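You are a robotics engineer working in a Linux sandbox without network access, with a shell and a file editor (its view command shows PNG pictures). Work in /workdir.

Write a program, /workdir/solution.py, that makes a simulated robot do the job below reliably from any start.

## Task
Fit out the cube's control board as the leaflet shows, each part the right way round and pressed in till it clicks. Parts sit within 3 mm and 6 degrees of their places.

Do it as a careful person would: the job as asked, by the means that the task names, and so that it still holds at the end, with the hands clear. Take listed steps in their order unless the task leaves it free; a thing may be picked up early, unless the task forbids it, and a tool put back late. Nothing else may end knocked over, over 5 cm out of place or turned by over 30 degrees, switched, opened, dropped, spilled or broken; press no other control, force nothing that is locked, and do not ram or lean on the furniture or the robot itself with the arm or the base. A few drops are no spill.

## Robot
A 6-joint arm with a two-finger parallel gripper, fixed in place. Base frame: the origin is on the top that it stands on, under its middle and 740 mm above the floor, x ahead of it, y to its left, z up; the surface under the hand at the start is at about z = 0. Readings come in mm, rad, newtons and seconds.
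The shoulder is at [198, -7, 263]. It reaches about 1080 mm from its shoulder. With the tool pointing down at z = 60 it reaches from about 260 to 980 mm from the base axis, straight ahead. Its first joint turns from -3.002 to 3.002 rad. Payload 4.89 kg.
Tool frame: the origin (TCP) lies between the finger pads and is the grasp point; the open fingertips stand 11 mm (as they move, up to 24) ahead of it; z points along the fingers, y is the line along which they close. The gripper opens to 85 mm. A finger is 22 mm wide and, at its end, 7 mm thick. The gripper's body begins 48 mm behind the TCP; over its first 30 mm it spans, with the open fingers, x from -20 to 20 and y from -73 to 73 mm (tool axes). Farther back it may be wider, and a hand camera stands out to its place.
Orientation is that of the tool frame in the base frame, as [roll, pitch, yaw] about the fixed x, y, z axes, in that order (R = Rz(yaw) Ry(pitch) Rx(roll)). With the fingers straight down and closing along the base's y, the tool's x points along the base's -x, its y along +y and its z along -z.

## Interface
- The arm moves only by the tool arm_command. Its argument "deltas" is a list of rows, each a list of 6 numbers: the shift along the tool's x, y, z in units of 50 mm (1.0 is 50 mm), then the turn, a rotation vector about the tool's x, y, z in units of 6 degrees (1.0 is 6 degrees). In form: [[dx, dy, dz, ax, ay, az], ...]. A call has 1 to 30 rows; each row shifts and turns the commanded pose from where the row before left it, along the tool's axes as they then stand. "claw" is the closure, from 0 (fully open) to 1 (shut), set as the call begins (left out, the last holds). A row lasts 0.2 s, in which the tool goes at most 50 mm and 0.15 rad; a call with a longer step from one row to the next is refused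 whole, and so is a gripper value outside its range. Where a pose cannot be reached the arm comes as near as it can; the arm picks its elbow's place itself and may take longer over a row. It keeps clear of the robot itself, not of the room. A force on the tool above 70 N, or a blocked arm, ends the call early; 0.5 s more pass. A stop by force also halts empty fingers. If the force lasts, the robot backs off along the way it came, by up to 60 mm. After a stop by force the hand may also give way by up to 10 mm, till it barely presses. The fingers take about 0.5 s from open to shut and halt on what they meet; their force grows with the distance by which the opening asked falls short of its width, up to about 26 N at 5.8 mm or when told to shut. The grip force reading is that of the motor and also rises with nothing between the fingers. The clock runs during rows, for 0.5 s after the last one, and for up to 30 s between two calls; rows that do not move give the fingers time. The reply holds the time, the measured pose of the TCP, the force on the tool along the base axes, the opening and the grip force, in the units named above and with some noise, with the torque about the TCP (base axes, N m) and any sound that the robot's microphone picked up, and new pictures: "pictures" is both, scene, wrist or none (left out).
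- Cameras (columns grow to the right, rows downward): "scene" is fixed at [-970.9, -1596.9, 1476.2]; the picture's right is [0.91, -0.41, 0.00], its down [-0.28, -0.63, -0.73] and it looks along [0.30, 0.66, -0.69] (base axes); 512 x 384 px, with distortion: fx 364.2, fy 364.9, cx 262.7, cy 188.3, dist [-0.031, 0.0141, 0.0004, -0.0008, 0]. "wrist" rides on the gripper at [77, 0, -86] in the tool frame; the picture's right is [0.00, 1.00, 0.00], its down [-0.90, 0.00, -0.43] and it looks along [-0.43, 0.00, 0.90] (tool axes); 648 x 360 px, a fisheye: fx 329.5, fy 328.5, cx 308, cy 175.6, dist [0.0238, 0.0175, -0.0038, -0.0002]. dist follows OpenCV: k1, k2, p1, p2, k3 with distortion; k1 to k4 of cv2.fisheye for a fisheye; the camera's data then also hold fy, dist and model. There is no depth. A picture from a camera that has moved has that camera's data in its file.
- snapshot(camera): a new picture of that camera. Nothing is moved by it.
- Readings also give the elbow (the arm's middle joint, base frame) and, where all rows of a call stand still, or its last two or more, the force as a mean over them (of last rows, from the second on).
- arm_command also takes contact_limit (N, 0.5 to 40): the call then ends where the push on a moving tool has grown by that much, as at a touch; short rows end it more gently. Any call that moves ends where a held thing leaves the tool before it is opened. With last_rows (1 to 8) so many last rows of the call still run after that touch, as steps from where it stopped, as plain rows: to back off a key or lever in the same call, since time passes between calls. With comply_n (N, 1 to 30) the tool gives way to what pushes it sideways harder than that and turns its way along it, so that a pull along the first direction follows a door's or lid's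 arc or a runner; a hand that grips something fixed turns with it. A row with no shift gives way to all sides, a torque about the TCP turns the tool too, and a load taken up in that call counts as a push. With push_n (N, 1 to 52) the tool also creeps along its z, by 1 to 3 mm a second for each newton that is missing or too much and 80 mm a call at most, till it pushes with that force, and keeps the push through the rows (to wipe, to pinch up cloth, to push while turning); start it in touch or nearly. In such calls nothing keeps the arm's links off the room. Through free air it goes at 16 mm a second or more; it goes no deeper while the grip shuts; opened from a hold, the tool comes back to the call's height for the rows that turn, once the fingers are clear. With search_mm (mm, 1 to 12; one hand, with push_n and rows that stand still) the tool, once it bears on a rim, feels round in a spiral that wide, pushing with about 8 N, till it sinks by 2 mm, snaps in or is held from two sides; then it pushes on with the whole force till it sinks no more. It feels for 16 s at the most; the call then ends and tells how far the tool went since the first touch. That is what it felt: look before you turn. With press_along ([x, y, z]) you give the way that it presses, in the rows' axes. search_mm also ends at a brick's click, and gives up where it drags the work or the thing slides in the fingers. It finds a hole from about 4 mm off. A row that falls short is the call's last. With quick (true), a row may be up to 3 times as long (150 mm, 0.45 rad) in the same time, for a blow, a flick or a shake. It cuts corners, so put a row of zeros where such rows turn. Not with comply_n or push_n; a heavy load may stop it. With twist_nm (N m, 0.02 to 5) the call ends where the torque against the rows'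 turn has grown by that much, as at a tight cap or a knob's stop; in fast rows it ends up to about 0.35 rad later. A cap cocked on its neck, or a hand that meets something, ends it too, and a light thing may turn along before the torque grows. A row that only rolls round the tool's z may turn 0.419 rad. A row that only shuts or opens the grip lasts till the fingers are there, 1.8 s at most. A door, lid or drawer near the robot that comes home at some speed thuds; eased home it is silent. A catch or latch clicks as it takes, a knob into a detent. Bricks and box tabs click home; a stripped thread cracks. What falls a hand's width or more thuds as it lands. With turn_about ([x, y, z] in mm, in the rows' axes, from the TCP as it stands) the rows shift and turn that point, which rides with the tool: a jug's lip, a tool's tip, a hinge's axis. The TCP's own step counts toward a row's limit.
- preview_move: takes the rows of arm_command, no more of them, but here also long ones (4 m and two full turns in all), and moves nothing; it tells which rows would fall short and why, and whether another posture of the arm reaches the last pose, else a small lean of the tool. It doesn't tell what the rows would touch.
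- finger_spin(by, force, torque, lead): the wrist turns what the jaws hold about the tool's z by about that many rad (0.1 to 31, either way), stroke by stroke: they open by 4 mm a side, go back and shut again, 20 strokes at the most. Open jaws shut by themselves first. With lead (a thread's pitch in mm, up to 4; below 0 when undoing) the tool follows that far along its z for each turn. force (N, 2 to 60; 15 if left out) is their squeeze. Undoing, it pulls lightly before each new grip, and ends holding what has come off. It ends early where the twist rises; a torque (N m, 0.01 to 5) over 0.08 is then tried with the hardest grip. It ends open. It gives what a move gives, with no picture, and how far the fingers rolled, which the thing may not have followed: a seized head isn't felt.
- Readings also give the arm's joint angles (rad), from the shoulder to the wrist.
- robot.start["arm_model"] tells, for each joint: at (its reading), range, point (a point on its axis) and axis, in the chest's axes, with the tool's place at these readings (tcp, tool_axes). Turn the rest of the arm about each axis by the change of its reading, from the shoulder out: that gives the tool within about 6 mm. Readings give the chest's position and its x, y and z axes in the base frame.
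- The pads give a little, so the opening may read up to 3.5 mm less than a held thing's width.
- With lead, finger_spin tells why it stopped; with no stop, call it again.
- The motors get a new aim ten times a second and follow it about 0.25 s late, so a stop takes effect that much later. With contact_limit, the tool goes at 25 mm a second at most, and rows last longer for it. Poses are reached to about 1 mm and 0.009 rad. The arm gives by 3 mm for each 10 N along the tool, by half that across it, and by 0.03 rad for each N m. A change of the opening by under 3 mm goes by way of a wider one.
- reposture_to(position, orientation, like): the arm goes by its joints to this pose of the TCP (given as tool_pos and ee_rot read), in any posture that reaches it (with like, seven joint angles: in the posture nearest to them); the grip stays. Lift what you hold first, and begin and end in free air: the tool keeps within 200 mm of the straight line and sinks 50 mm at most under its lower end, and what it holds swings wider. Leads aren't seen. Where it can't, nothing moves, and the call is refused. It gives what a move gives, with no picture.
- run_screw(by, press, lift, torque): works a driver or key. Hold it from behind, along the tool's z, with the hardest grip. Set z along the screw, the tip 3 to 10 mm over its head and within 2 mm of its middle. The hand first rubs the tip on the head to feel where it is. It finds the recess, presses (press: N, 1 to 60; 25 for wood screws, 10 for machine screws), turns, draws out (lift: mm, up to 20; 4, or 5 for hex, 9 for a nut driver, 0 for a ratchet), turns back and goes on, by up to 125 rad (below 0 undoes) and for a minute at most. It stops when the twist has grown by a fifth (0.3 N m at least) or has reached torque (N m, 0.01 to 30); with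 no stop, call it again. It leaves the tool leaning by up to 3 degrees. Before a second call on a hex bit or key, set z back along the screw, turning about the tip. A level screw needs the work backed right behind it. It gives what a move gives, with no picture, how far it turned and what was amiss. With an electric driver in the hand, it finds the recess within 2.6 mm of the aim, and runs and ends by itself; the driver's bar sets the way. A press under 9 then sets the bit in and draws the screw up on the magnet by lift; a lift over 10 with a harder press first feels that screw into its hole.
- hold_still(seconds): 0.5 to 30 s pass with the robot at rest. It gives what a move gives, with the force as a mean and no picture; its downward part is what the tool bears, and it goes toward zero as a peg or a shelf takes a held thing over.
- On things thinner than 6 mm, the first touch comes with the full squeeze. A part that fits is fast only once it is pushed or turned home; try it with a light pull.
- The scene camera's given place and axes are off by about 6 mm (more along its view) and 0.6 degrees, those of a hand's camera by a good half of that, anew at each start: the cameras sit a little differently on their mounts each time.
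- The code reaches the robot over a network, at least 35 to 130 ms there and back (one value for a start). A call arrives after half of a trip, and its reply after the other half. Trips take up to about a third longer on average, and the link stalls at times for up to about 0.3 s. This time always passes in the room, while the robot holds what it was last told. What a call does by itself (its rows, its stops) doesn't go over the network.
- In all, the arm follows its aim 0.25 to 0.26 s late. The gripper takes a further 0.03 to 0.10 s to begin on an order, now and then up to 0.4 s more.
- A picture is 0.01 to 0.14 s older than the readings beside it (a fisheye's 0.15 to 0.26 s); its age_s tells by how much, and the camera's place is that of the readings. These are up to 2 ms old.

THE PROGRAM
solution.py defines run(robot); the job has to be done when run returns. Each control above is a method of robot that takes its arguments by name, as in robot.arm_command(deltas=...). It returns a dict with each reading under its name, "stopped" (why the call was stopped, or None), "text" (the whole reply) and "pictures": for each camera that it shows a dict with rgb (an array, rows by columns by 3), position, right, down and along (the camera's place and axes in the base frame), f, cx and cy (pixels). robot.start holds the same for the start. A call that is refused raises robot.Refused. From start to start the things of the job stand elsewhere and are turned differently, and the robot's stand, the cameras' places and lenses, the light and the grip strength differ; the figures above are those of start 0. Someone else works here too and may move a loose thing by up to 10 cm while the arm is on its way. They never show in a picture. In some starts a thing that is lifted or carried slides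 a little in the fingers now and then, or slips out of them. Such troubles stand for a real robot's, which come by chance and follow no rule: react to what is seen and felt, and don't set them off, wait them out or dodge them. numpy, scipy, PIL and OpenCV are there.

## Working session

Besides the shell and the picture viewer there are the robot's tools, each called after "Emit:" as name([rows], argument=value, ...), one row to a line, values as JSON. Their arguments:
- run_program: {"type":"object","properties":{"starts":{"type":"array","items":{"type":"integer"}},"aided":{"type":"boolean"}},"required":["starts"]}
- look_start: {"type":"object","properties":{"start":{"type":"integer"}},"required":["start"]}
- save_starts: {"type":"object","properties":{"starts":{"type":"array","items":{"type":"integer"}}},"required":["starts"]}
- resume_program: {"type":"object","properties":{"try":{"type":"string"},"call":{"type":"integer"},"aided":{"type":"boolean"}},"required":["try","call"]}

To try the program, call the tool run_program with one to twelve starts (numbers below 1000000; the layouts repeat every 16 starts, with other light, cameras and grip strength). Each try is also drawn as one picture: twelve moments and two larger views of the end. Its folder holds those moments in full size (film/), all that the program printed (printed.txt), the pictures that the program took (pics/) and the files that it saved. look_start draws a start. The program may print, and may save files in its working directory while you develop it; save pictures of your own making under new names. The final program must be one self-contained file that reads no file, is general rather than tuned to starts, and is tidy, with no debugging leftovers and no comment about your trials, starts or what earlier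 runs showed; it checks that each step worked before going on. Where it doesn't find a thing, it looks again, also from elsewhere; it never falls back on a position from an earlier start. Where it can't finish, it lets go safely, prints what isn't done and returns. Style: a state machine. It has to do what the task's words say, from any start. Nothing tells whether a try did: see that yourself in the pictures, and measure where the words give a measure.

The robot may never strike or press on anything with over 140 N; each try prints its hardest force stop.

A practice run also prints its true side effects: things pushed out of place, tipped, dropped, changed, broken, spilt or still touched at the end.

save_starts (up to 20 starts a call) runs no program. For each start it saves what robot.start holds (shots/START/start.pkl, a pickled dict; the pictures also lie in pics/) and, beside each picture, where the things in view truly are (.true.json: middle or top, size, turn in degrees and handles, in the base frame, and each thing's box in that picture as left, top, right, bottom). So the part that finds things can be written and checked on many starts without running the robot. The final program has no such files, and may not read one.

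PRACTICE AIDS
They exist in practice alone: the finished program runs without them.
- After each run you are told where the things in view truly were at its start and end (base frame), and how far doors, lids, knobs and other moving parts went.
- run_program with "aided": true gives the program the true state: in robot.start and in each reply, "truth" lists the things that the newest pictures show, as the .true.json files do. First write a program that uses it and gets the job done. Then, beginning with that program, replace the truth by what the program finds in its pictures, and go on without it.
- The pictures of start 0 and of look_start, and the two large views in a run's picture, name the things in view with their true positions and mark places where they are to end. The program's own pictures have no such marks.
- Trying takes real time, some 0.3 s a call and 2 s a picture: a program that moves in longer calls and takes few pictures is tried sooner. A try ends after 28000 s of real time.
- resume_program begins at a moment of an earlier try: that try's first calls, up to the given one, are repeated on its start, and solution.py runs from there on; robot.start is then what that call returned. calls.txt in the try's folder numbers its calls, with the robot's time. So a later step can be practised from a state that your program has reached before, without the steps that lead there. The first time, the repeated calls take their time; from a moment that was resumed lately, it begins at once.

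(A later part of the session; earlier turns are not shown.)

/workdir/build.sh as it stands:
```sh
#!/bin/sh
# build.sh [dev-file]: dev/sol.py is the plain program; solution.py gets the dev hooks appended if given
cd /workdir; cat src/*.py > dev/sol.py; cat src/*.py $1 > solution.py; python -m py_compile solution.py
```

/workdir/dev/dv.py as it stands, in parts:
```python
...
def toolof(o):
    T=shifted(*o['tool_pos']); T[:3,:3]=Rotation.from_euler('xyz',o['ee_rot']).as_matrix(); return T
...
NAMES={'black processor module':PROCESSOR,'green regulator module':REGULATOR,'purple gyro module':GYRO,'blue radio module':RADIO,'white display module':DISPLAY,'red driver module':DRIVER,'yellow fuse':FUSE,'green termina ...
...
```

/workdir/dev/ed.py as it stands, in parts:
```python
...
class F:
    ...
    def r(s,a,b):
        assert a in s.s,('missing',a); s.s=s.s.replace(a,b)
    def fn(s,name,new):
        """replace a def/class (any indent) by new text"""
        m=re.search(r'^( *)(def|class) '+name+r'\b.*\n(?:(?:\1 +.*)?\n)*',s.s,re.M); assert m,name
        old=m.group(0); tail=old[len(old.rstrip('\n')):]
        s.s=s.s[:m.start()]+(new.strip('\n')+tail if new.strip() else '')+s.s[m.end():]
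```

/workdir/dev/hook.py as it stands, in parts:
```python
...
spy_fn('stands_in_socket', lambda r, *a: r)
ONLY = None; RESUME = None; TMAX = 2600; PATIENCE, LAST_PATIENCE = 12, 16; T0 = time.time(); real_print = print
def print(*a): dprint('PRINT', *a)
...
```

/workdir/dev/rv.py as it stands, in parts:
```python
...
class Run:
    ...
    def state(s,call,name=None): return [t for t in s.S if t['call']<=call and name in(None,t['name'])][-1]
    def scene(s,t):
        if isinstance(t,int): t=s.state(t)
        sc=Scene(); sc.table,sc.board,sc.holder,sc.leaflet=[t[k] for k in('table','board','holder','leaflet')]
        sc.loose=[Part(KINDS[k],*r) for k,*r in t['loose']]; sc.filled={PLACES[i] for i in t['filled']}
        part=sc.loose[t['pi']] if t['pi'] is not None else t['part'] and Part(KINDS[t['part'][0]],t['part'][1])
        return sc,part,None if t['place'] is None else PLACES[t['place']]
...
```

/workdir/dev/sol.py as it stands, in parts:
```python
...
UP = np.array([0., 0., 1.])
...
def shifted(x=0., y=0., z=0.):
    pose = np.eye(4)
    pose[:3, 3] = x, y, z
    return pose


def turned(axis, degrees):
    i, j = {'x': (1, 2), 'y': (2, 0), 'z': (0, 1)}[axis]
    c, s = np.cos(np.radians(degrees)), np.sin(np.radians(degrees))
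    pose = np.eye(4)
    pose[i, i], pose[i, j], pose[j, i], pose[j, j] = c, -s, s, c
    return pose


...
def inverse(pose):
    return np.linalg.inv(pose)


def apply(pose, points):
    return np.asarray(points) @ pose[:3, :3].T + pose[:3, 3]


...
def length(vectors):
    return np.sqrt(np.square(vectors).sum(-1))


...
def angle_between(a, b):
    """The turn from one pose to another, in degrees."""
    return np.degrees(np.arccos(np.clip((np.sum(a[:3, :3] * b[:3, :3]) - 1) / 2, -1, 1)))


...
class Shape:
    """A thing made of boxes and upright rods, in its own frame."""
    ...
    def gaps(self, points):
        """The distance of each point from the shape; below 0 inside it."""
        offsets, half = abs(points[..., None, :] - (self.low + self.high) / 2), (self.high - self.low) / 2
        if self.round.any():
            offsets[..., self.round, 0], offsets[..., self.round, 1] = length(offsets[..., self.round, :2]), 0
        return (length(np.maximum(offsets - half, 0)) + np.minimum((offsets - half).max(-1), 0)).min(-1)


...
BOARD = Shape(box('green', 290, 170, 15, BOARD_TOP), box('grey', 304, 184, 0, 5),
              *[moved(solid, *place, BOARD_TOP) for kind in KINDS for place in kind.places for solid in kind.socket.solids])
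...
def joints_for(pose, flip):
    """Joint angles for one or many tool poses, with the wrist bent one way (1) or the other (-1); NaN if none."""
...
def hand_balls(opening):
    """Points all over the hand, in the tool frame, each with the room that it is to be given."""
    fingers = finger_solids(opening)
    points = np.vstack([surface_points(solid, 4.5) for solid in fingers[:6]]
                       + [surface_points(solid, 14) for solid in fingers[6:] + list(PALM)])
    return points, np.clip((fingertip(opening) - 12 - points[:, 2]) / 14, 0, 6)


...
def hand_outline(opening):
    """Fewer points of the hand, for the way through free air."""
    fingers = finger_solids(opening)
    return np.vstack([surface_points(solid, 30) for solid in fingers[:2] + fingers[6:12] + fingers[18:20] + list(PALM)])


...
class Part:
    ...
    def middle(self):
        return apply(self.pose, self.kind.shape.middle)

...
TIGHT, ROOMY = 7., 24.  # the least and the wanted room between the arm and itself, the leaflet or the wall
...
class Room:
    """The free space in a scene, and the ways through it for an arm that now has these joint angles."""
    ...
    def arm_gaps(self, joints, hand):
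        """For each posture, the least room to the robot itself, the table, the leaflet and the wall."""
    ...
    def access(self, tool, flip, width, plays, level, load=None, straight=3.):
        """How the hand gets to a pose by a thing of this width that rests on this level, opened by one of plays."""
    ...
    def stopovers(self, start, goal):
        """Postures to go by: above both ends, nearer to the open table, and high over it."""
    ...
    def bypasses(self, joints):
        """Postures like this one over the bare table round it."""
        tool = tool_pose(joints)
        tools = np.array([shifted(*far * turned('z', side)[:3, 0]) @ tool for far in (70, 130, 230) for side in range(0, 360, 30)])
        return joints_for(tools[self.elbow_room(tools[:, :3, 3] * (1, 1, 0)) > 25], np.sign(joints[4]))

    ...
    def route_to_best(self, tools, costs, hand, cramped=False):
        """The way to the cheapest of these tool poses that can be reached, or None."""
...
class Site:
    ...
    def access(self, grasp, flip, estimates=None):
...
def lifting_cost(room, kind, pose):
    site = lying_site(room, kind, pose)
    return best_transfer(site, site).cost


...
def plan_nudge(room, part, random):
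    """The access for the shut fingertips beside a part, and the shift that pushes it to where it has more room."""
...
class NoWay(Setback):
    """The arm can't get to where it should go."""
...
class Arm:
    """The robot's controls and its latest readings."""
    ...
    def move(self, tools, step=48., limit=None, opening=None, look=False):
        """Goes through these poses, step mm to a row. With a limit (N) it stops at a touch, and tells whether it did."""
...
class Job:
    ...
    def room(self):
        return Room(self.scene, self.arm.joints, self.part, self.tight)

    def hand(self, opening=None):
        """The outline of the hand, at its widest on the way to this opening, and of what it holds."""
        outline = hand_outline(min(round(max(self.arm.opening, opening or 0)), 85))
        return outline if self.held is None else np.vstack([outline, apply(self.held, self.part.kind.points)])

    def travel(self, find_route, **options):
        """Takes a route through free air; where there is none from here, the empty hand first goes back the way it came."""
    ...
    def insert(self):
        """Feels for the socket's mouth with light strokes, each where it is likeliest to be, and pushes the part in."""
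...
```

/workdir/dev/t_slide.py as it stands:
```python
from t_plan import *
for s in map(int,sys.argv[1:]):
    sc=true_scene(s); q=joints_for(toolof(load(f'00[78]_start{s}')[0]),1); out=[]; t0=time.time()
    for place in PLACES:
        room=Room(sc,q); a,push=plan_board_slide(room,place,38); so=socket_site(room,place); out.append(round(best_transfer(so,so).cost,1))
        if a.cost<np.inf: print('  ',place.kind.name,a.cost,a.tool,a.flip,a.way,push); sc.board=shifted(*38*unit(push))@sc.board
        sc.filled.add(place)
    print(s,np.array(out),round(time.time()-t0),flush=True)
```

```bash
cd /workdir; cat dev/ed.py; python - <<'E'
import sys; sys.path.insert(0,'/workdir/dev')
from ed import F
with F('90') as f:
    f.fn('travel','''    def travel(self, find_route, opening=None, look=False):
        """Takes a route through free air, and sets the fingers on the way; where it is cramped, they are narrow meanwhile."""
        arm, route = self.arm, find_route(self.room(), self.hand(opening), False)
        if cramped := route is None:
            if opening is not None and opening < arm.opening - 3:
                arm.move([], opening=opening)
            route = find_route(self.room(), self.hand(), True)
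        if route is None and self.last_route and self.held is None:  # the empty hand goes back the way it came
            reached = np.argmin([length((tool - arm.tool)[:3, 3]) + angle_between(tool, arm.tool) for tool in self.last_route])
            way_back, self.last_route = self.last_route[:max(reached, 1)][::-1], []
            arm.move(way_back)
            route = find_route(self.room(), self.hand(), True)
        if route is None:
            raise NoWay('there is no free way')
        self.last_route = [arm.tool] + route
        if cramped:
            arm.move(route)
        arm.move([] if cramped else route, opening=opening, look=look)
''')
    f.r('''        opening = 85 if self.held is None else None
        self.travel(lambda room, cramped: room.route_to_best(tools, costs, self.hand(opening), cramped), opening=opening, look=True)
''','''        self.travel(lambda room, hand, cramped: room.route_to_best(tools, costs, hand, cramped), 85 if self.held is None else None, True)
''')
    f.r('''        goal, hand, laden = joints_for(shifted(*access.way[0]) @ access.tool, access.flip), self.hand(opening), self.held is not None
        self.travel(lambda room, cramped: room.route(goal, hand, cramped, laden), opening=opening, look=look)
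''','''        goal = joints_for(shifted(*access.way[0]) @ access.tool, access.flip)
        self.travel(lambda room, hand, cramped: room.route(goal, hand, cramped, self.held is not None), opening, look)
''')
    f.r('self.tight = min(self.tight + 4, ROOMY)','self.tight = min(self.tight + 4, 2 * TIGHT)')
    f.r('step=2.5, limit=20)','step=2, limit=30)')
with F('60') as f:
    f.r('''        stops = [*self.stopovers(self.joints, goal), *(self.bypasses(goal) if laden else ())]
''','''        if not cramped and self.arm_gaps(np.array([self.joints, goal]), hand).min() < self.tight - 3:
            return None
        stops = [*self.stopovers(self.joints, goal), *(self.bypasses(goal) if laden else ())]
''')
with F('70') as f:
    f.r('''    board, base = room.scene.board, BOARD.solids[1]
''','''    board, (card, base) = room.scene.board, BOARD.solids[:2]
''')
    f.r('(base.high[axis] + 17) * way + 2.5 * UP','(card.high[axis] + 20) * way + 8 * UP')
    f.r('''            push = (far + BOARD.gaps(apply(inverse(board) @ tool, hand_balls(0)[0])).min()) * way
''','''            push = (far + Shape(card).gaps(apply(inverse(board) @ tool, hand_balls(0)[0])).min()) * way
''')
E
./build.sh dev/hook.py; cd dev; cat t_back6.py; python t_slide.py 3
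```

```text
import re
class F:
    def __init__(s,n):
        import glob; s.p=n if '/' in n else glob.glob(f'/workdir/src/{n}*')[0]; s.s=open(s.p).read()
    def __enter__(s): return s
    def __exit__(s,*a):
        if a[0] is None: open(s.p,'w').write(s.s)
    def r(s,a,b):
        assert a in s.s,('missing',a); s.s=s.s.replace(a,b)
    def fn(s,name,new):
        """replace a def/class (any indent) by new text"""
        m=re.search(r'^( *)(def|class) '+name+r'\b.*\n(?:(?:\1 +.*)?\n)*',s.s,re.M); assert m,name
        old=m.group(0); tail=old[len(old.rstrip('\n')):]
        s.s=s.s[:m.start()]+(new.strip('\n')+tail if new.strip() else '')+s.s[m.end():]
from t_back2 import *
rng=np.random.default_rng(1)
for part in sc.loose:
    if part.middle[0]>-100: continue
    room=Room(sc,q,part); place=sc.vacant(part.kind)[0]; t0=time.time()
    plan,final=plan_transfer(room,part,place); print(part.kind.name,part.middle.round(),'plan',round(plan.cost,1),final,round(time.time()-t0))
    A=[]
    if plan.cost<np.inf: A.append((plan.pick,None))
    t0=time.time(); a,push=plan_nudge(room,part,rng); print('  nudge',a.cost,push,round(time.time()-t0),push is not None and lifting_cost(room,part.kind,shifted(*push)@part.pose))
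    if a.cost<np.inf: A.append((a,push))
    for a,_ in A:
        g=joints_for(shifted(*a.way[0])@a.tool,a.flip); h=hand_outline(a.opening); t0=time.time(); r=room.route(g,h)
        print('   ',joints_for(a.tool,a.flip),lean_of(a.tool).round(),a.way[0].round(),g,room.arm_gaps(g[None],h),r and len(r),round(time.time()-t0,1))
    for c,t,f in pointing_at(room,part.middle)[:6]:
        print('      ',round(c,1),t[:3,2],joints_for(t,f),joints_for(shifted(z=52)@t,f),room.access(t,f,0,(.1,),0).cost)
   display 2.8786520031305596 [[  -0.5     0.87    0.    106.  ]
 [   0.75    0.43    0.5  -250.51]
 [   0.43    0.25   -0.87   35.44]
 [   0.      0.      0.      1.  ]] 1 [array([ 0.,  0., 52.]), array([0., 0., 3.]), array([0., 0., 0.])] [42.88 -0.   -0.  ]
3 [1.3 1.9 1.  inf 0.6 1.2 1.2 1.2 0.7 0.7 0.7 0.6 0.6 0.6 0.5 0.6 0.8 0.8 0.8] 13
```

```bash
cd /workdir/dev; grep -n -m1 -B8 -A14 "== nudge" ../runs/044_start1027/dev.txt | cut -c1-170; cat > t_n27.py <<'E'
from rv import *
import cProfile,pstats
R=Run('044_start1027'); t=[t for t in R.S if t['name']=='nudge'][0]
sc,part,place=R.scene(t); room=Room(sc,t['joints'],part); print(t['joints'],part.middle,room.arm_gaps(t['joints'][None],hand_outline(85)))
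pr=cProfile.Profile(); pr.enable(); a,push=plan_nudge(room,part,np.random.default_rng(1)); pr.disable()
pstats.Stats(pr).sort_stats('cumtime').print_stats(12)
pickle.dump((tuple(a),push),open('/tmp/n27.pkl','wb'))
g=joints_for(shifted(*a.way[0])@a.tool,a.flip); print(a.cost,push,a.way,g,joints_for(a.tool,a.flip),lifting_cost(room,part.kind,shifted(*push)@part.pose))
for o,c in((85,False),(0,False),(0,True)):
    h=hand_outline(o); t0=time.time(); r=room.route(g,h,c); print(o,c,room.arm_gaps(g[None],h),r and len(r),round(time.time()-t0,1))
E
timeout 560 python t_n27.py 2>&1 | cut -c1-170 | grep -v '^$'
```

```text
333-== choose (8, 'fuse') call 159 cpu 92
334-== make_room (9, 'fuse') call 159 cpu 92
335-== look (9, 'fuse') call 159 cpu 92
336-    160 547.6 28  [137.7, 340.9, 84.1] [0.8, -1.1, -0.1] w 85.3    
337-    161 554.2 30  [-199.8, -105.3, 134.4] [0.16, -0.72, 0.1] w 85.3 PIC   
338-   locate_part ([-140.9, -189.9, 2.1], 138.5, 'tilt', 86, 'q', 0.72, 1)
339-== make_plan (9, 'fuse') call 161 cpu 93
340-plan NONE
341:== nudge (9, 'fuse') call 161 cpu 93
342-   plan_nudge [  9.37700159 -53.17961866   0.        ]
343-    162 590.4 28  [139.0, 340.0, 85.4] [0.3, -0.4, -0.2] w 85.3    
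344-    163 596.7 28  [443.3, -284.9, 72.5] [-0.4, -0.2, -0.9] w 85.3    
345-SETBACK nudge there is no free way
346-PRINT nudge: there is no free way
347-== recover (9, 'fuse') call 163 cpu 254
348-== choose (9, 'fuse') call 163 cpu 254
349-== make_room (9, 'fuse') call 163 cpu 254
350-== look (9, 'fuse') call 163 cpu 255
351-    164 630.2 28  [142.6, 341.8, 87.7] [0.1, -0.1, -0.3] w 85.3    
352-    165 636.9 30  [-198.2, -107.6, 136.6] [-0.25, -0.5, -0.32] w 85.3 PIC   
353-   locate_part ([-141.1, -190.2, 2.1], 139.4, 'tilt', 86, 'q', 0.7, 1)
354-== look (9, 'fuse') call 165 cpu 255
355-    166 638.6 3  [-200.3, -106.3, 136.6] [0.04, 0.06, -0.32] w 85.3 PIC   
[ 2.42  0.46  2.35 -0.83 -1.07 -1.2 ] [-140.95 -189.94    2.1 ] [26.]
         85813347 function calls (85813300 primitive calls) in 149.992 seconds
   Ordered by: cumulative time
   List reduced from 209 to 12 due to restriction <12>
   ncalls  tottime  percall  cumtime  percall filename:lineno(function)
        1    0.000    0.000  149.992  149.992 /workdir/dev/sol.py:1664(plan_nudge)
        3    1.699    0.566  149.896   49.965 /workdir/dev/sol.py:1637(possible_nudges)
    46658    1.806    0.000   89.574    0.002 /workdir/dev/sol.py:1265(pose_costs)
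    17610    0.115    0.000   83.300    0.005 /workdir/dev/sol.py:1659(<genexpr>)
    11748    2.003    0.000   83.141    0.007 /workdir/dev/sol.py:1277(access)
    46658    1.135    0.000   81.257    0.002 /workdir/dev/sol.py:1246(arm_gaps)
    46658    0.838    0.000   47.954    0.001 /workdir/dev/sol.py:423(self_gaps)
   517760   14.709    0.000   47.691    0.000 /workdir/dev/sol.py:133(gaps)
   150776    8.488    0.000   37.209    0.000 /workdir/dev/sol.py:1255(things_gap)
  4674934   36.046    0.000   36.046    0.000 {method 'reduce' of 'numpy.ufunc' objects}
     7258    0.030    0.000   31.131    0.004 /workdir/dev/sol.py:1639(free_travel)
    11905    1.209    0.000   31.094    0.003 /workdir/dev/sol.py:1640(<genexpr>)
15.32605118136661 [  9.03 -51.21   0.  ] [array([ -6.72, -44.5 ,  52.  ]), array([ -6.72, -44.5 ,   3.  ]), array([0., 0., 3.]), array([0., 0., 0.])] [-2.38  0.88  1.76 -
85 False [10.46] None 0.2
0 False [10.46] None 0.2
0 True [10.46] 66 3.8
```

```bash
cd /workdir; sed -i 's/TMAX = 2600/TMAX = 3200/' dev/hook.py; ./build.sh dev/hook.py
```

```text
(no output)
```

Emit:
run_program(starts=[3,1011,1027,1059], aided=true)

```text
start 3: the program ran to its end; ended at 2464 s after 589 calls; force stops 0; side effects: none; picture: runs/047_start3/film.png
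truly, at the start (base frame, mm): control board middle [270.0, -250.0, 19.0], turned 180.0 degrees; black processor module middle [563.0, -466.0, 7.0], turned 168.0 degrees; green regulator module middle [553.0, -273.0, 11.0], turned 45.0 degrees; purple gyro module middle [216.0, -94.0, 7.0], turned 91.0 degrees; blue radio module middle [667.0, -137.0, 7.0], turned 61.0 degrees; white display module middle [685.0, -348.0, 8.0], turned 139.0 degrees; red driver module middle [518.0, -390.0, 13.0], turned -122.0 degrees; red driver module middle [364.0, -72.0, 13.0], turned -111.0 degrees; red driver module middle [508.0, -143.0, 13.0], turned -172.0 degrees; yellow fuse middle [248.0, -45.0, 2.0], turned -24.0 degrees; yellow fuse middle [307.0, -88.0, 2.0], turned -154.0 degrees; green terminal block middle [328.0, -373.0, 12.0], turned -104.0 degrees; green terminal block middle [176.0, -29.0, 7.0], turned -141.0 degrees; green terminal block middle [21.0, -259.0, 22.0], turned 114.0 degrees; orange terminal block middle [58.0, -388.0, 7.0], turned 19.0 degrees; teal relay middle [201.0, -376.0, 13.0], turned 107.0 degrees
truly, at the end (base frame, mm): control board middle [299.0, -248.0, 19.0], turned -180.0 degrees; black processor module middle [226.0, -235.0, 24.0], turned -180.0 degrees; green regulator module middle [277.0, -261.0, 28.0], turned -180.0 degrees; blue radio module middle [178.0, -295.0, 24.0], turned -180.0 degrees; white display module middle [179.0, -201.0, 25.0], turned -180.0 degrees; red driver module middle [329.0, -240.0, 29.0], turned 180.0 degrees; red driver module middle [421.0, -240.0, 29.0], turned -180.0 degrees; red driver module middle [375.0, -240.0, 29.0], turned 180.0 degrees; yellow fuse middle [-155.0, -173.0, 2.0],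 turned 128.0 degrees; connector holder middle [3.0, -215.0, 9.0], turned 180.0 degrees
                                            ^^^^^^^^^^^^^^^^^^^^^^^^^^^^^^^
KeyboardInterrupt: time

open [10] real 4386 calls 590 t 2464.4 cpu 1715

start 1011: the program ran to its end; ended at 2334 s after 549 calls; force stops 0; side effects: none; picture: runs/047_start1011/film.png
truly, at the start (base frame, mm): control board middle [270.0, -250.0, 19.0], turned 180.0 degrees; black processor module middle [563.0, -466.0, 7.0], turned 168.0 degrees; green regulator module middle [553.0, -273.0, 11.0], turned 45.0 degrees; purple gyro module middle [216.0, -94.0, 7.0], turned 91.0 degrees; blue radio module middle [667.0, -137.0, 7.0], turned 61.0 degrees; white display module middle [685.0, -348.0, 8.0], turned 139.0 degrees; red driver module middle [518.0, -390.0, 13.0], turned -122.0 degrees; red driver module middle [364.0, -72.0, 13.0], turned -111.0 degrees; red driver module middle [508.0, -143.0, 13.0], turned -172.0 degrees; yellow fuse middle [248.0, -45.0, 2.0], turned -24.0 degrees; yellow fuse middle [307.0, -88.0, 2.0], turned -154.0 degrees; green terminal block middle [328.0, -373.0, 12.0], turned -104.0 degrees; green terminal block middle [176.0, -29.0, 7.0], turned -141.0 degrees; green terminal block middle [21.0, -259.0, 22.0], turned 114.0 degrees; orange terminal block middle [58.0, -388.0, 7.0], turned 19.0 degrees; teal relay middle [201.0, -376.0, 13.0], turned 107.0 degrees
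truly, at the end (base frame, mm): control board middle [300.0, -249.0, 19.0], turned 180.0 degrees; black processor module middle [228.0, -235.0, 24.0], turned 180.0 degrees; green regulator module middle [278.0, -261.0, 28.0], turned 180.0 degrees; blue radio module middle [178.0, -295.0, 24.0], turned 180.0 degrees; white display module middle [181.0, -201.0, 24.0], turned -180.0 degrees; red driver module middle [422.0, -241.0, 29.0], turned 180.0 degrees; red driver module middle [376.0, -241.0, 29.0], turned 180.0 degrees; red driver module middle [330.0, -241.0, 29.0], turned -180.0 degrees; yellow fuse middle [-149.0, -185.0, 2.0], turned 130.0 degrees; connector holder middle [3.0, -215.0, 9.0], turned 180.0 degrees
                                            ^^^^^^^^^^^^^^^^^^^^^^^^^^^^^^^
KeyboardInterrupt: time

open [10] real 4239 calls 550 t 2333.5 cpu 1743

start 1027: the program ran to its end; ended at 2607 s after 634 calls; force stops 0; side effects: none; picture: runs/047_start1027/film.png
truly, at the start (base frame, mm): control board middle [270.0, -250.0, 19.0], turned 180.0 degrees; black processor module middle [563.0, -466.0, 7.0], turned 168.0 degrees; green regulator module middle [553.0, -273.0, 11.0], turned 45.0 degrees; purple gyro module middle [216.0, -94.0, 7.0], turned 91.0 degrees; blue radio module middle [667.0, -137.0, 7.0], turned 61.0 degrees; white display module middle [685.0, -348.0, 8.0], turned 139.0 degrees; red driver module middle [518.0, -390.0, 13.0], turned -122.0 degrees; red driver module middle [364.0, -72.0, 13.0], turned -111.0 degrees; red driver module middle [508.0, -143.0, 13.0], turned -172.0 degrees; yellow fuse middle [248.0, -45.0, 2.0], turned -24.0 degrees; yellow fuse middle [307.0, -88.0, 2.0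], turned -154.0 degrees; green terminal block middle [328.0, -373.0, 12.0], turned -104.0 degrees; green terminal block middle [176.0, -29.0, 7.0], turned -141.0 degrees; orange terminal block middle [58.0, -388.0, 7.0], turned 19.0 degrees; teal relay middle [201.0, -376.0, 13.0], turned 107.0 degrees; leaflet middle [253.0, -509.0, 133.0], turned -179.0 degrees
truly, at the end (base frame, mm): control board middle [300.0, -249.0, 19.0], turned 180.0 degrees; black processor module middle [228.0, -234.0, 24.0], turned 180.0 degrees; green regulator module middle [278.0, -261.0, 28.0], turned 180.0 degrees; purple gyro module middle [278.0, -194.0, 23.0], turned 180.0 degrees; blue radio module middle [179.0, -294.0, 24.0], turned 180.0 degrees; white display module middle [182.0, -200.0, 24.0], turned 180.0 degrees; red driver module middle [376.0, -241.0, 29.0], turned -180.0 degrees; red driver module middle [422.0, -241.0, 29.0], turned 179.0 degrees; red driver module middle [330.0, -241.0, 29.0], turned 179.0 degrees; yellow fuse middle [-149.0, -181.0, 2.0], turned 133.0 degrees; teal relay middle [228.0, -310.0, 29.0], turned 179.0 degrees; connector holder middle [3.0, -215.0, 9.0], turned 180.0 degrees
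                                            ^^^^^^^^^^^^^^^^^^^^^^^^^^^^^^^
KeyboardInterrupt: time

open [10] real 4564 calls 635 t 2606.5 cpu 1744

start 1059: the program ran to its end; ended at 1909 s after 488 calls; force stops 0; side effects: none; picture: runs/047_start1059/film.png
truly, at the start (base frame, mm): control board middle [270.0, -250.0, 19.0], turned 180.0 degrees; black processor module middle [563.0, -466.0, 7.0], turned 168.0 degrees; green regulator module middle [553.0, -273.0, 11.0], turned 45.0 degrees; purple gyro module middle [216.0, -94.0, 7.0], turned 91.0 degrees; blue radio module middle [667.0, -137.0, 7.0], turned 61.0 degrees; white display module middle [685.0, -348.0, 8.0], turned 139.0 degrees; red driver module middle [518.0, -390.0, 13.0], turned -122.0 degrees; red driver module middle [364.0, -72.0, 13.0], turned -111.0 degrees; red driver module middle [508.0, -143.0, 13.0], turned -172.0 degrees; yellow fuse middle [248.0, -45.0, 2.0], turned -24.0 degrees; yellow fuse middle [307.0, -88.0, 2.0], turned -154.0 degrees; green terminal block middle [328.0, -373.0, 12.0], turned -104.0 degrees; green terminal block middle [176.0, -29.0, 7.0], turned -141.0 degrees; green terminal block middle [21.0, -259.0, 22.0], turned 114.0 degrees; orange terminal block middle [58.0, -388.0, 7.0], turned 19.0 degrees; teal relay middle [201.0, -376.0, 13.0], turned 107.0 degrees
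truly, at the end (base frame, mm): control board middle [300.0, -249.0, 19.0], turned 180.0 degrees; black processor module middle [228.0, -235.0, 24.0], turned -180.0 degrees; green regulator module middle [278.0, -261.0, 28.0], turned -180.0 degrees; purple gyro module middle [278.0, -195.0, 23.0], turned 180.0 degrees; blue radio module middle [179.0, -295.0, 24.0], turned 179.0 degrees; white display module middle [181.0, -201.0, 24.0], turned 180.0 degrees; red driver module middle [376.0, -241.0, 29.0], turned -180.0 degrees; red driver module middle [330.0, -241.0, 29.0], turned 180.0 degrees; red driver module middle [422.0, -241.0, 29.0], turned 180.0 degrees; yellow fuse middle [422.0, -285.0, 27.0], turned -3.0 degrees; yellow fuse middle [376.0, -285.0, 27.0], turned -2.0 degrees; green terminal block middle [376.0, -316.0, 29.0], turned 180.0 degrees; green terminal block middle [422.0, -316.0, 29.0], turned -180.0 degrees; green terminal block middle [330.0, -316.0, 29.0], turned -180.0 degrees; orange terminal block middle [278.0, -316.0, 29.0], turned 180.0 degrees; teal relay middle [228.0, -311.0, 29.0], turned 180.0 degrees
open [10] real 3514 calls 489 t 1909.1 cpu 1291
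```

```bash
cd /workdir; nproc; cp -r src dev/src_ctx10; for s in 3 1011 1027 1059; do echo "#### $s"; grep -h "SETBACK" runs/047_start$s/dev.txt | cut -c1-90 | sort | uniq -c | sort -rn; done; grep -n -A13 "plan_nudge" runs/047_start1059/dev.txt | grep -v "PRINT\|== choose\|== make_room\|== recover" | head -70 | cut -c1-200
```

```text
2
#### 3
      8 SETBACK look the fuse is not where it was seen
      1 SETBACK release the fuse does not stand in its socket
      1 SETBACK press the processor does not click home
      1 SETBACK look the processor is not where it was seen
#### 1011
      5 SETBACK look the fuse is not where it was seen
      1 SETBACK nudge there is no free way
      1 SETBACK look the gyro is not where it was seen
#### 1027
      6 SETBACK look the fuse is not where it was seen
      2 SETBACK set_down stopped in row 1: the held thing left the tool; the commanded pose is now
      1 SETBACK release the fuse does not stand in its socket
      1 SETBACK look the knob is not where it was seen
      1 SETBACK carry stopped in row 20: the held thing left the tool; the commanded pose is now t
#### 1059
      4 SETBACK nudge the fuse cannot be reached where it lies
      2 SETBACK look the gyro is not where it was seen
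      1 SETBACK release the fuse does not stand in its socket
      1 SETBACK pick the fingers did not close on the part
      1 SETBACK look the fuse is not where it was seen
101:   plan_nudge [ 53.69357503 -31.           0.        ]
102-    44 186.2 28  [549.3, -248.0, 460.6] [0.0, -0.2, -0.1] w 0.0    
103-    45 192.4 28  [303.4, -90.4, 223.1] [0.4, -1.1, 1.3] w 0.0    
104-    46 195.5 13  [206.6, -74.5, 85.7] [-0.2, 0.0, -0.2] w 0.0    
105-    47 198.1 10 L6 [206.7, -74.6, 38.4] [-0.1, 0.5, -0.3] w 0.0    
106-    48 200.6 10 L6 [161.4, -70.9, 34.1] [0.2, -0.1, 0.0] w 0.0    
107-    49 206.8 28 L5 [209.7, -99.7, 34.8] [0.5, -0.2, 0.4] w 0.0    
108-    50 208.1 4 L5 [215.3, -101.3, 34.6] [-0.1, 0.6, 1.5] w 0.0    
109-    51 210.3 8  [161.5, -71.2, 34.8] [0.1, -0.7, 0.4] w 0.0    
110-    52 212.2 7  [206.2, -74.8, 86.3] [0.4, 1.1, -0.1] w 0.0    
111-== look (1, 'gyro') call 52 cpu 42
112-    53 218.3 27  [232.8, -138.2, 105.1] [-0.01, 0.03, -0.07] w 85.2 PIC   
113-   locate_part ([185.3, -84.3, 9.8], 50.6, 'tilt', 48, 'q', -0.98, 1)
114-SETBACK look the gyro is not where it was seen
--
516:   plan_nudge [ 5.         -8.66025404  0.        ]
517-    254 868.5 2  [-188.4, -78.0, 117.6] [0.08, -0.11, 0.26] w 0.0    
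518-    255 879.3 28  [52.1, 348.6, 264.6] [1.6, -0.2, 0.1] w 0.0    
519-    256 885.4 28  [482.2, -65.7, 447.8] [0.1, 0.2, -0.4] w 0.0    
520-    257 891.6 28  [349.8, -325.5, 295.4] [-0.5, -0.5, 0.3] w 0.0    
521-    258 897.8 28  [-9.0, -280.2, 82.6] [0.6, 0.0, 0.5] w 0.0    
522-    259 901.5 16  [-159.2, -222.1, 78.7] [0.1, -0.4, 0.4] w 0.0    
523-    260 902.5 2  [-159.3, -222.1, 78.6] [-0.08, 0.02, 0.04] w 0.0    
524-    261 905.2 11 L6 [-161.7, -222.1, 28.0] [0.7, 0.0, -0.4] w 0.0    
525-    262 907.8 10 L6 [-152.9, -178.3, 25.0] [-0.8, 0.1, -0.6] w 0.0    
526-    263 909.3 5 L5 [-149.4, -186.4, 24.7] [0.0, -0.8, 0.2] w 0.0    
527-    264 910.3 2  [-154.1, -177.9, 24.3] [-0.1, 0.8, 0.0] w 0.0    
528-    265 912.2 7  [-158.7, -221.7, 78.3] [-0.3, 0.2, -0.3] w 0.0    
529-== look (10, 'fuse') call 265 cpu 213
--
538:   plan_nudge [  9.37700159 -53.17961866   0.        ]
539-    270 965.2 2  [-195.6, -112.5, 136.3] [-0.1, -0.22, 0.03] w 0.0    
540-    271 974.4 28  [280.4, 179.8, 102.7] [0.3, -0.3, 0.0] w 0.0    
541-    272 980.7 28  [-22.2, -319.4, 87.2] [-0.1, 0.7, -0.1] w 0.0    
542-    273 984.0 14  [-161.4, -224.0, 77.8] [-0.7, -0.6, -0.6] w 0.0    
543-    274 985.0 2  [-161.4, -223.9, 77.8] [-0.15, -0.3, 0.1] w 0.0    
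544-    275 987.5 10 L6 [-162.9, -223.5, 28.8] [-0.8, -0.5, -0.8] w 0.0    
545-    276 990.1 10 L6 [-154.6, -179.5, 24.7] [-0.1, -0.4, 0.1] w 0.0    
546-    277 992.0 27 L5 [-153.4, -189.2, 25.3] [0.2, -0.3, 2.4] w 0.0  stopped in row 7:  
547-    278 993.0 2  [-155.2, -179.2, 25.2] [1.0, -1.0, 3.3] w 0.0    
548-    279 994.9 7  [-161.8, -223.5, 76.6] [0.1, 0.2, -0.4] w 0.0    
549-== look (10, 'fuse') call 279 cpu 363
550-    280 1005.1 28  [286.1, -128.6, 99.1] [-0.4, 1.0, -0.6] w 0.0    
551-    281 1011.3 28  [-141.1, 168.4, 114.6] [-0.6, -0.3, -0.2] w 0.0    
--
558:   plan_nudge None
559-SETBACK nudge the fuse cannot be reached where it lies
564-== look (10, 'fuse') call 283 cpu 521
565-    284 1046.9 4  [-204.4, -93.6, 135.4] [0.42, 0.27, 0.14] w 85.2 PIC   
566-   locate_part ([-145.1, -178.2, 2.1], 135.5, 'tilt', 86, 'q', 0.71, 1)
567-== look (10, 'fuse') call 284 cpu 521
568-    285 1049.3 6  [-193.2, -109.0, 147.5] [0.19, -0.01, 0.25] w 85.2 PIC   
569-   locate_part ([-145.0, -178.3, 2.1], 135.4, 'tilt', 86, 'q', 0.73, 2)
570-== make_plan (10, 'fuse') call 285 cpu 522
571-plan NONE
--
573:   plan_nudge None
574-SETBACK nudge the fuse cannot be reached where it lies
579-== look (10, 'fuse') call 285 cpu 693
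580-    286 1080.4 3  [-193.4, -109.1, 148.6] [-0.24, 0.18, -0.15] w 85.2 PIC   
581-   locate_part ([-144.8, -178.2, 2.1], 136.6, 'tilt', 86, 'q', 0.73, 1)
582-== look (10, 'fuse') call 286 cpu 694
583-    287 1083.5 9  [-208.2, -77.9, 121.4] [-0.01, 0.18, -0.22] w 85.2 PIC   
584-   locate_part ([-145.0, -178.2, 2.1], 136.2, 'tilt', 86, 'q', 0.71, 2)
585-== make_plan (10, 'fuse') call 287 cpu 695
586-plan NONE
--
588:   plan_nudge [ 19.15312803 -52.62278676   0.        ]
589-    288 1115.0 2  [-208.2, -77.9, 121.9] [0.17, -0.04, 0.05] w 0.0    
590-    289 1124.0 28  [264.8, 164.1, 89.5] [0.4, -0.2, -0.2] w 0.0    
```

```bash
cd /workdir/dev; cat > t_n47.py <<'E'
from rv import *
for s in (3,1011,1027,1059):
    R=Run(f'047_start{s}'); print('##',s)
    for a,b in zip(R.S,R.S[1:]):
        if a['name']=='nudge' and b['call']>a['call']+2:
            sc,part,place=R.scene(a)
            I=[i for i in range(a['call']+1,b['call']+1) if R.L[i]['args'].get('contact_limit')==5]
            if not I: continue
            T0,T1=toolof(R.L[I[0]-1]),toolof(R.L[I[-1]]); h=hand_balls(0)[0]; p0=apply(T0,h); p1=apply(T1,h); k=p0[:,2].argmin()
            nxt=next((t['centre']+[t['yaw']] for i in range(b['call'],len(R.L)) for t in R.L[i].get('truth',[]) if NAMES.get(t['name']) is part.kind and length(np.array(t['centre'])-part.middle)<70),None)
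            print(part.kind.name,I,part.middle.round(),'low',p0[k].round(1),p1[k].round(1),'x',T0[:3,0].round(2),'z',T0[:3,2].round(2),'stop' if R.L[I[-1]]['stopped'] else '',R.L[I[-1]]['ft_force'],'->',nxt)
E
python t_n47.py; grep -h -B12 -A3 "SETBACK release" ../runs/047_start{3,1027,1059}/dev.txt | cut -c1-150 | grep -v "PRINT\|== choose\|== recover\|track_b\|slide_in"
```

```text
## 3
fuse [181] [-141. -190.    2.] low [-150.8 -178.5    3. ] [-142.3 -228.7    4.2] x [ 1.  0. -0.] z [-0.01  0.71 -0.71]  [0.9, 0.6, 0.2] -> [-142.0, -190.0, 2.0, 140.0]
fuse [267] [-141. -190.    2.] low [-160.1 -174.     4. ] [-149.8 -225.5    3.9] x [ 1. -0.  0.] z [ 0.01  0.71 -0.71]  [0.3, -0.1, 0.3] -> [-144.0, -187.0, 2.0, 137.0]
fuse [283] [-144. -187.    2.] low [-171.5 -167.6    2.1] [-153.3 -215.6    2.1] x [1. 0. 0.] z [-0.    0.71 -0.71]  [0.0, -0.8, -0.2] -> [-144.0, -187.0, 2.0, 137.0]
fuse [304] [-144. -187.    2.] low [-168.5 -179.7    3.2] [-151.9 -224.1    3. ] x [ 1.  0. -0.] z [-0.    0.71 -0.71]  [-0.1, -1.0, -0.1] -> [-144.0, -187.0, 2.0, 137.0]
fuse [326] [-144. -187.    2.] low [-167.6 -176.8    2.9] [-149.9 -222.5    2.8] x [ 1. -0.  0.] z [ 0.    0.71 -0.71]  [0.2, -0.4, -0.4] -> [-144.0, -187.0, 2.0, 137.0]
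fuse [347] [-144. -187.    2.] low [-149.8 -167.5    2.3] [-131.  -215.3    2.6] x [ 1. -0. -0.] z [-0.    0.7  -0.71]  [0.1, 0.0, -0.3] -> [-144.0, -187.0, 2.0, 137.0]
fuse [368] [-144. -187.    2.] low [-172.1 -169.7    2.5] [-154.7 -214.8    2.1] x [ 1.  0. -0.] z [-0.    0.71 -0.71]  [-0.7, -0.1, 0.4] -> [-144.0, -187.0, 2.0, 137.0]
fuse [562, 563] [-144. -187.    2.] low [-168.1 -164.1    2.6] [-146.1 -221.9    3.2] x [ 1. -0.  0.] z [ 0.01  0.71 -0.71]  [-0.8, 0.9, 0.7] -> [-155.0, -173.0, 2.0, 128.0]
## 1011
fuse [236] [-142. -190.    2.] low [-162.4 -174.5    2.9] [-153.5 -227.7    5.9] x [ 1. -0.  0.] z [ 0.    0.71 -0.71]  [-0.1, -0.8, -0.2] -> [-142.0, -187.0, 2.0, 139.0]
fuse [256] [-142. -187.    2.] low [-161.1 -172.3    3.6] [-153.3 -228.3    3.5] x [ 1. -0.  0.] z [ 0.    0.71 -0.71]  [0.8, -0.1, 0.8] -> [-143.0, -188.0, 2.0, 137.0]
fuse [276] [-143. -187.    2.] low [-171.6 -172.4    2.9] [-154.7 -216.8    2. ] x [1. 0. 0.] z [ 0.    0.7  -0.71]  [0.0, 0.2, -0.3] -> [-143.0, -188.0, 2.0, 137.0]
fuse [297] [-143. -188.    2.] low [-156.7 -187.6    2. ] [-134.6 -211.7    2. ] x [ 1.  0. -0.] z [-0.    0.71 -0.71]  [0.3, -0.3, 0.8] -> [-143.0, -188.0, 2.0, 137.0]
fuse [311, 312] [-144. -188.    2.] low [-166.3 -164.     3.3] [-155.8 -221.     3.3] x [ 1.   -0.01  0.  ] z [ 0.01  0.71 -0.71]  [0.0, -0.9, -0.5] -> [-146.0, -189.0, 2.0, 134.0]
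fuse [332] [-146. -189.    2.] low [-164.4 -171.     2.3] [-159.1 -195.     3.1] x [ 1.  0. -0.] z [ 0.    0.71 -0.71] stop [0.5, 0.0, 0.9] -> [-149.0, -185.0, 2.0, 130.0]
fuse [346] [-149. -185.    2.] low [-153.5 -165.     0.8] [-133.6 -217.7    4.1] x [ 1. -0. -0.] z [-0.    0.7  -0.71]  [-0.1, -0.3, 0.4] -> [-149.0, -185.0, 2.0, 130.0]
## 1027
fuse [229] [-142. -189.    2.] low [-145.5 -165.6    2.7] [-136.8 -218.8    0.3] x [ 1.  0. -0.] z [-0.    0.71 -0.71]  [0.2, 0.5, 0.9] -> [-142.0, -189.0, 2.0, 139.0]
fuse [249] [-141. -189.    2.] low [-165.5 -167.8    2.1] [-154.2 -216.8    4.6] x [ 1. -0.  0.] z [ 0.01  0.7  -0.71]  [0.9, 0.1, -0.1] -> [-149.0, -180.0, 2.0, 132.0]
fuse [270, 271] [-148. -180.    2.] low [-176.5 -165.9    2.6] [-156.  -219.     3.6] x [ 1. -0.  0.] z [ 0.    0.71 -0.71]  [0.0, -0.1, 0.6] -> [-149.0, -180.0, 2.0, 132.0]
fuse [293, 294] [-149. -179.    2.] low [-175.9 -165.4    2.8] [-156.8 -218.     3.6] x [1.   0.01 0.  ] z [-0.    0.7  -0.71]  [0.3, 0.0, 0.2] -> [-149.0, -180.0, 2.0, 132.0]
fuse [316, 317] [-148. -180.    2.] low [-173.3 -171.2    1.7] [-153.9 -223.8    1.9] x [ 1. -0.  0.] z [ 0.    0.71 -0.71]  [0.3, 0.7, 0.1] -> [-148.0, -181.0, 2.0, 132.0]
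fuse [339] [-148. -181.    2.] low [-175.8 -165.4    1. ] [-157.8 -216.1    1. ] x [ 1. -0.  0.] z [ 0.    0.71 -0.71]  [-0.5, 0.7, 0.6] -> [-149.0, -181.0, 2.0, 133.0]
knob [562, 563] [528. -57.   9.] low [515.6 -74.2   7.8] [556.8 -26.9   6.9] x [ 0.5  -0.75  0.43] z [-0.   -0.5  -0.87]  [-0.2, -0.8, 0.3] -> [532.0, -30.0, 9.0, -171.0]
knob [570, 571] [531. -30.   8.] low [521.  -44.3   2.8] [551.9   9.5   4. ] x [ 0.98  0.02 -0.18] z [-0.18  0.18 -0.97]  [0.7, 0.0, 0.4] -> [545.0, -27.0, 9.0, 162.0]
fuse [617] [-148. -181.    2.] low [-179.  -168.1    1.3] [-169.4 -186.3    1.8] x [ 1.   -0.01  0.  ] z [ 0.01  0.71 -0.71] stop [0.6, -1.5, -0.1] -> [-149.0, -182.0, 2.0, 133.0]
## 1059
gyro [49, 50] [159. -82.   7.] low [147.2 -72.   10.6] [ 201.1 -102.3   11.1] x [-0.43 -0.49  0.75] z [-0.87 -0.   -0.5 ]  [-0.1, 0.6, 1.5] -> [160.0, -84.0, 7.0, 38.0]
fuse [263] [-141. -190.    2.] low [-163.7 -166.6    2.7] [-160.5 -174.7    2.4] x [ 1. -0.  0.] z [ 0.01  0.71 -0.71]  [0.0, -0.8, 0.2] -> [-142.0, -189.0, 2.0, 139.0]
fuse [277] [-142. -190.    2.] low [-165.6 -167.9    2.4] [-164.4 -177.6    3. ] x [1. 0. 0.] z [-0.    0.71 -0.71] stop [0.2, -0.3, 2.4] -> [-145.0, -178.0, 2.0, 136.0]
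fuse [295, 296] [-145. -178.    2.] low [-173.4 -173.9    3. ] [-153.5 -227.3    2.4] x [1. 0. 0.] z [-0.    0.71 -0.71]  [0.1, -0.4, 0.5] -> [-145.0, -178.0, 2.0, 136.0]
    213 769.4 28  [504.5, -155.3, 86.7] [0.1, -0.1, 0.0] w 19.1    
    214 775.6 28  [432.6, -266.0, 81.5] [-0.1, -0.4, 0.3] w 19.1    
    215 776.8 3  [421.6, -265.9, 81.3] [-0.11, -0.15, -0.18] w 19.1 PIC   
== insert (8, 'fuse') call 215 cpu 263
    216 778.9 5 L6 [420.8, -266.8, 58.4] [0.1, 0.9, 0.6] w 19.1    
    217 782.4 16 L8 [420.8, -265.5, 49.7] [-0.7, -1.0, -0.6] w 19.1  stopped in row 15  
== release (8, 'fuse') call 217 cpu 263
    218 783.5 2  [420.7, -264.7, 49.7] [-0.17, 0.34, -0.39] w 25.1    
    219 785.1 5  [421.0, -266.5, 82.0] [-0.16, -0.04, 0.19] w 25.1 PIC   
   stands_in_socket False
SETBACK release the fuse does not stand in its socket
--
== carry (8, 'fuse') call 170 cpu 83
    171 564.2 28  [441.6, -257.2, 83.6] [0.8, 1.2, -0.5] w 19.0    
    172 565.8 5  [421.8, -266.6, 81.2] [-0.21, -0.55, -0.03] w 19.0 PIC   
== insert (8, 'fuse') call 172 cpu 84
    173 567.9 5 L6 [423.1, -266.1, 60.1] [0.6, -0.3, -0.1] w 19.0    
    174 571.4 15 L8 [421.6, -266.5, 52.2] [0.3, -0.5, -0.6] w 19.0  stopped in row 14  
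== release (8, 'fuse') call 174 cpu 84
    175 572.4 2  [422.4, -266.1, 52.0] [-0.15, -0.16, 0.01] w 25.3    
    176 574.0 5  [420.8, -268.1, 82.2] [0.03, 0.02, 0.22] w 25.3 PIC   
   stands_in_socket False
SETBACK release the fuse does not stand in its socket
--
== carry (9, 'fuse') call 236 cpu 111
    237 772.5 28  [410.6, -252.8, 82.1] [0.2, 0.0, 0.5] w 19.1    
    238 774.7 8  [376.5, -266.1, 81.3] [-0.35, -0.14, 0.17] w 19.1 PIC   
== insert (9, 'fuse') call 238 cpu 113
    239 777.0 5 L6 [377.2, -265.5, 59.5] [0.3, -0.1, -1.0] w 19.1    
    240 780.3 15 L8 [376.1, -266.7, 50.7] [0.9, -0.1, 0.8] w 19.1  stopped in row 14  
== release (9, 'fuse') call 240 cpu 113
    241 781.4 2  [375.1, -266.8, 50.8] [-0.07, 0.07, 0.02] w 25.2    
    242 783.2 5  [377.0, -265.1, 81.1] [0.23, 0.21, 0.18] w 25.2 PIC   
   stands_in_socket False
SETBACK release the fuse does not stand in its socket
```

```bash
cd /workdir; cat > dev/probe.py <<'E'

def run(robot):
    np.set_printoptions(legacy='1.25', suppress=True, linewidth=200)
    arm = Arm(robot); start = arm.tool
    def fuse():
        return [(t['centre'], t['yaw']) for c in ('scene', 'wrist') for t in robot.snapshot(camera=c).get('truth', []) if 'fuse' in t['name'] and t['centre'][0] < 0]
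    def low():
        p = apply(arm.tool, hand_balls(0)[0]); return p[p[:, 2].argmin()].round(1)
    print(low(), fuse())
    st = arm.move([shifted(z=-8) @ start], step=.6, limit=2); print(st, arm.tool[:3, 3], low(), arm.force)
    start = arm.tool
    for k in range(1, 6):
        st = arm.move([shifted(1.9 * k, -10.6 * k, 0) @ start], step=2, limit=8)
        print(k, st, arm.tool[:3, 3].round(1), low(), arm.force, fuse()[:1])
        if length(arm.force) > 12: break
E
./build.sh dev/probe.py
```

```text
(no output)
```

Emit:
resume_program(try="047_start1059", call=276, aided=true)

```text
start 1059: the program ran to its end; ended at 1002 s after 18 calls; force stops 0; side effects: none; picture: runs/048_start1059/film.png
truly, at the start (base frame, mm): control board middle [270.0, -250.0, 19.0], turned 180.0 degrees; black processor module middle [563.0, -466.0, 7.0], turned 168.0 degrees; green regulator module middle [553.0, -273.0, 11.0], turned 45.0 degrees; purple gyro module middle [216.0, -94.0, 7.0], turned 91.0 degrees; blue radio module middle [667.0, -137.0, 7.0], turned 61.0 degrees; white display module middle [685.0, -348.0, 8.0], turned 139.0 degrees; red driver module middle [518.0, -390.0, 13.0], turned -122.0 degrees; red driver module middle [364.0, -72.0, 13.0], turned -111.0 degrees; red driver module middle [508.0, -143.0, 13.0], turned -172.0 degrees; yellow fuse middle [248.0, -45.0, 2.0], turned -24.0 degrees; yellow fuse middle [307.0, -88.0, 2.0], turned -154.0 degrees; green terminal block middle [328.0, -373.0, 12.0], turned -104.0 degrees; green terminal block middle [176.0, -29.0, 7.0], turned -141.0 degrees; green terminal block middle [21.0, -259.0, 22.0], turned 114.0 degrees; orange terminal block middle [58.0, -388.0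, 7.0], turned 19.0 degrees; teal relay middle [201.0, -376.0, 13.0], turned 107.0 degrees
truly, at the end (base frame, mm): control board middle [300.0, -249.0, 19.0], turned 180.0 degrees; black processor module middle [228.0, -235.0, 24.0], turned -180.0 degrees; green regulator module middle [278.0, -261.0, 28.0], turned -180.0 degrees; white display module middle [182.0, -201.0, 24.0], turned 180.0 degrees; red driver module middle [376.0, -241.0, 29.0], turned -180.0 degrees; red driver module middle [330.0, -241.0, 29.0], turned 180.0 degrees; red driver module middle [422.0, -241.0, 29.0], turned 180.0 degrees; yellow fuse middle [-125.0, -207.0, 2.0], turned 161.0 degrees; grey knob middle [-141.0, -43.0, 8.0], turned 36.0 degrees; grey knob middle [-119.0, -288.0, 8.0], turned 154.0 degrees; connector holder middle [3.0, -215.0, 9.0], turned 180.0 degrees
[-165.5 -168.     2.4] [([-142.0, -189.0, 2.0], 139.0)]
True [-155.  -178.8   20.2] [-166.  -167.2   -2.1] [0.1 0.7 0.9]
1 False [-153.5 -189.5   20.1] [-164.5 -177.9   -2.2] [-0.1  0.3  0.7] [([-139.0, -196.0, 2.0], 140.0)]
2 False [-150.8 -200.2   20.3] [-161.8 -188.6   -2. ] [-0.2  0.8  0. ] [([-134.0, -200.0, 2.0], 144.0)]
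3 False [-150.  -209.5   20.1] [-157.5 -205.6   -2.2] [-0.1  2.6  2.8] [([-130.0, -204.0, 2.0], 148.0)]
4 False [-146.6 -222.1   20.2] [-157.6 -210.5   -2.1] [-0.4 -0.4  1.2] [([-126.0, -207.0, 2.0], 159.0)]
5 False [-146.1 -232.1   20.2] [-157.1 -220.5   -2.1] [0.  0.3 0. ] [([-125.0, -207.0, 2.0], 161.0)]
```

```bash
cd /workdir/dev; cat > t_n48.py <<'E'
from rv import *
R=Run('047_start1059'); t=R.state(276,'nudge')
sc,part,place=R.scene(t); room=Room(sc,t['joints'],part); m=part.middle; print(m,[ (p.kind.name,p.middle.round()) for p in sc.loose if p.middle[0]<-60])
for dy in (0,22):
  print(dy,list(range(-170,-95,10)))
  for y in range(-150,-271,-10):
    print(y,[round(min(lifting_cost(room,part.kind,shifted(x,y,0)@turned('z',dy)@shifted(-m[0],-m[1],0)@part.pose),99)) for x in range(-170,-95,10)],flush=True)
E
timeout 570 python t_n48.py
```

```text
[-141.85 -189.52    2.1 ] [('knob', array([ -91., -359.,    8.])), ('knob', array([-119., -288.,    9.])), ('fuse', array([-142., -190.,    2.]))]
0 [-170, -160, -150, -140, -130, -120, -110, -100]
-150 [99, 99, 99, 99, 99, 99, 99, 99]
-160 [99, 99, 99, 99, 99, 99, 99, 99]
-170 [99, 99, 99, 99, 99, 99, 99, 99]
-180 [99, 99, 99, 99, 99, 99, 99, 99]
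-190 [99, 99, 99, 99, 99, 99, 99, 99]
-200 [99, 99, 99, 99, 99, 99, 99, 99]
-210 [99, 99, 99, 99, 99, 99, 99, 99]
-220 [99, 99, 99, 99, 99, 99, 99, 99]
-230 [99, 99, 99, 99, 99, 99, 99, 99]
-240 [99, 99, 99, 99, 99, 99, 99, 99]
-250 [99, 99, 99, 99, 99, 99, 99, 99]
-260 [99, 99, 99, 99, 99, 99, 99, 99]
-270 [99, 99, 99, 99, 99, 99, 99, 99]
22 [-170, -160, -150, -140, -130, -120, -110, -100]
-150 [99, 99, 99, 99, 99, 99, 99, 99]
-160 [99, 99, 99, 99, 99, 99, 99, 99]
-170 [99, 99, 99, 99, 99, 99, 99, 99]
-180 [99, 99, 99, 99, 99, 99, 99, 99]
-190 [99, 99, 99, 99, 99, 99, 99, 99]
-200 [99, 99, 99, 99, 99, 99, 99, 99]
-210 [99, 99, 99, 99, 99, 99, 99, 99]
-220 [99, 99, 99, 99, 99, 99, 99, 99]
-230 [99, 99, 99, 99, 99, 99, 99, 99]
-240 [99, 99, 99, 99, 99, 99, 99, 99]
-250 [99, 99, 99, 99, 99, 99, 99, 99]
-260 [99, 99, 99, 99, 99, 99, 99, 99]
-270 [99, 99, 99, 99, 99, 99, 99, 99]
```

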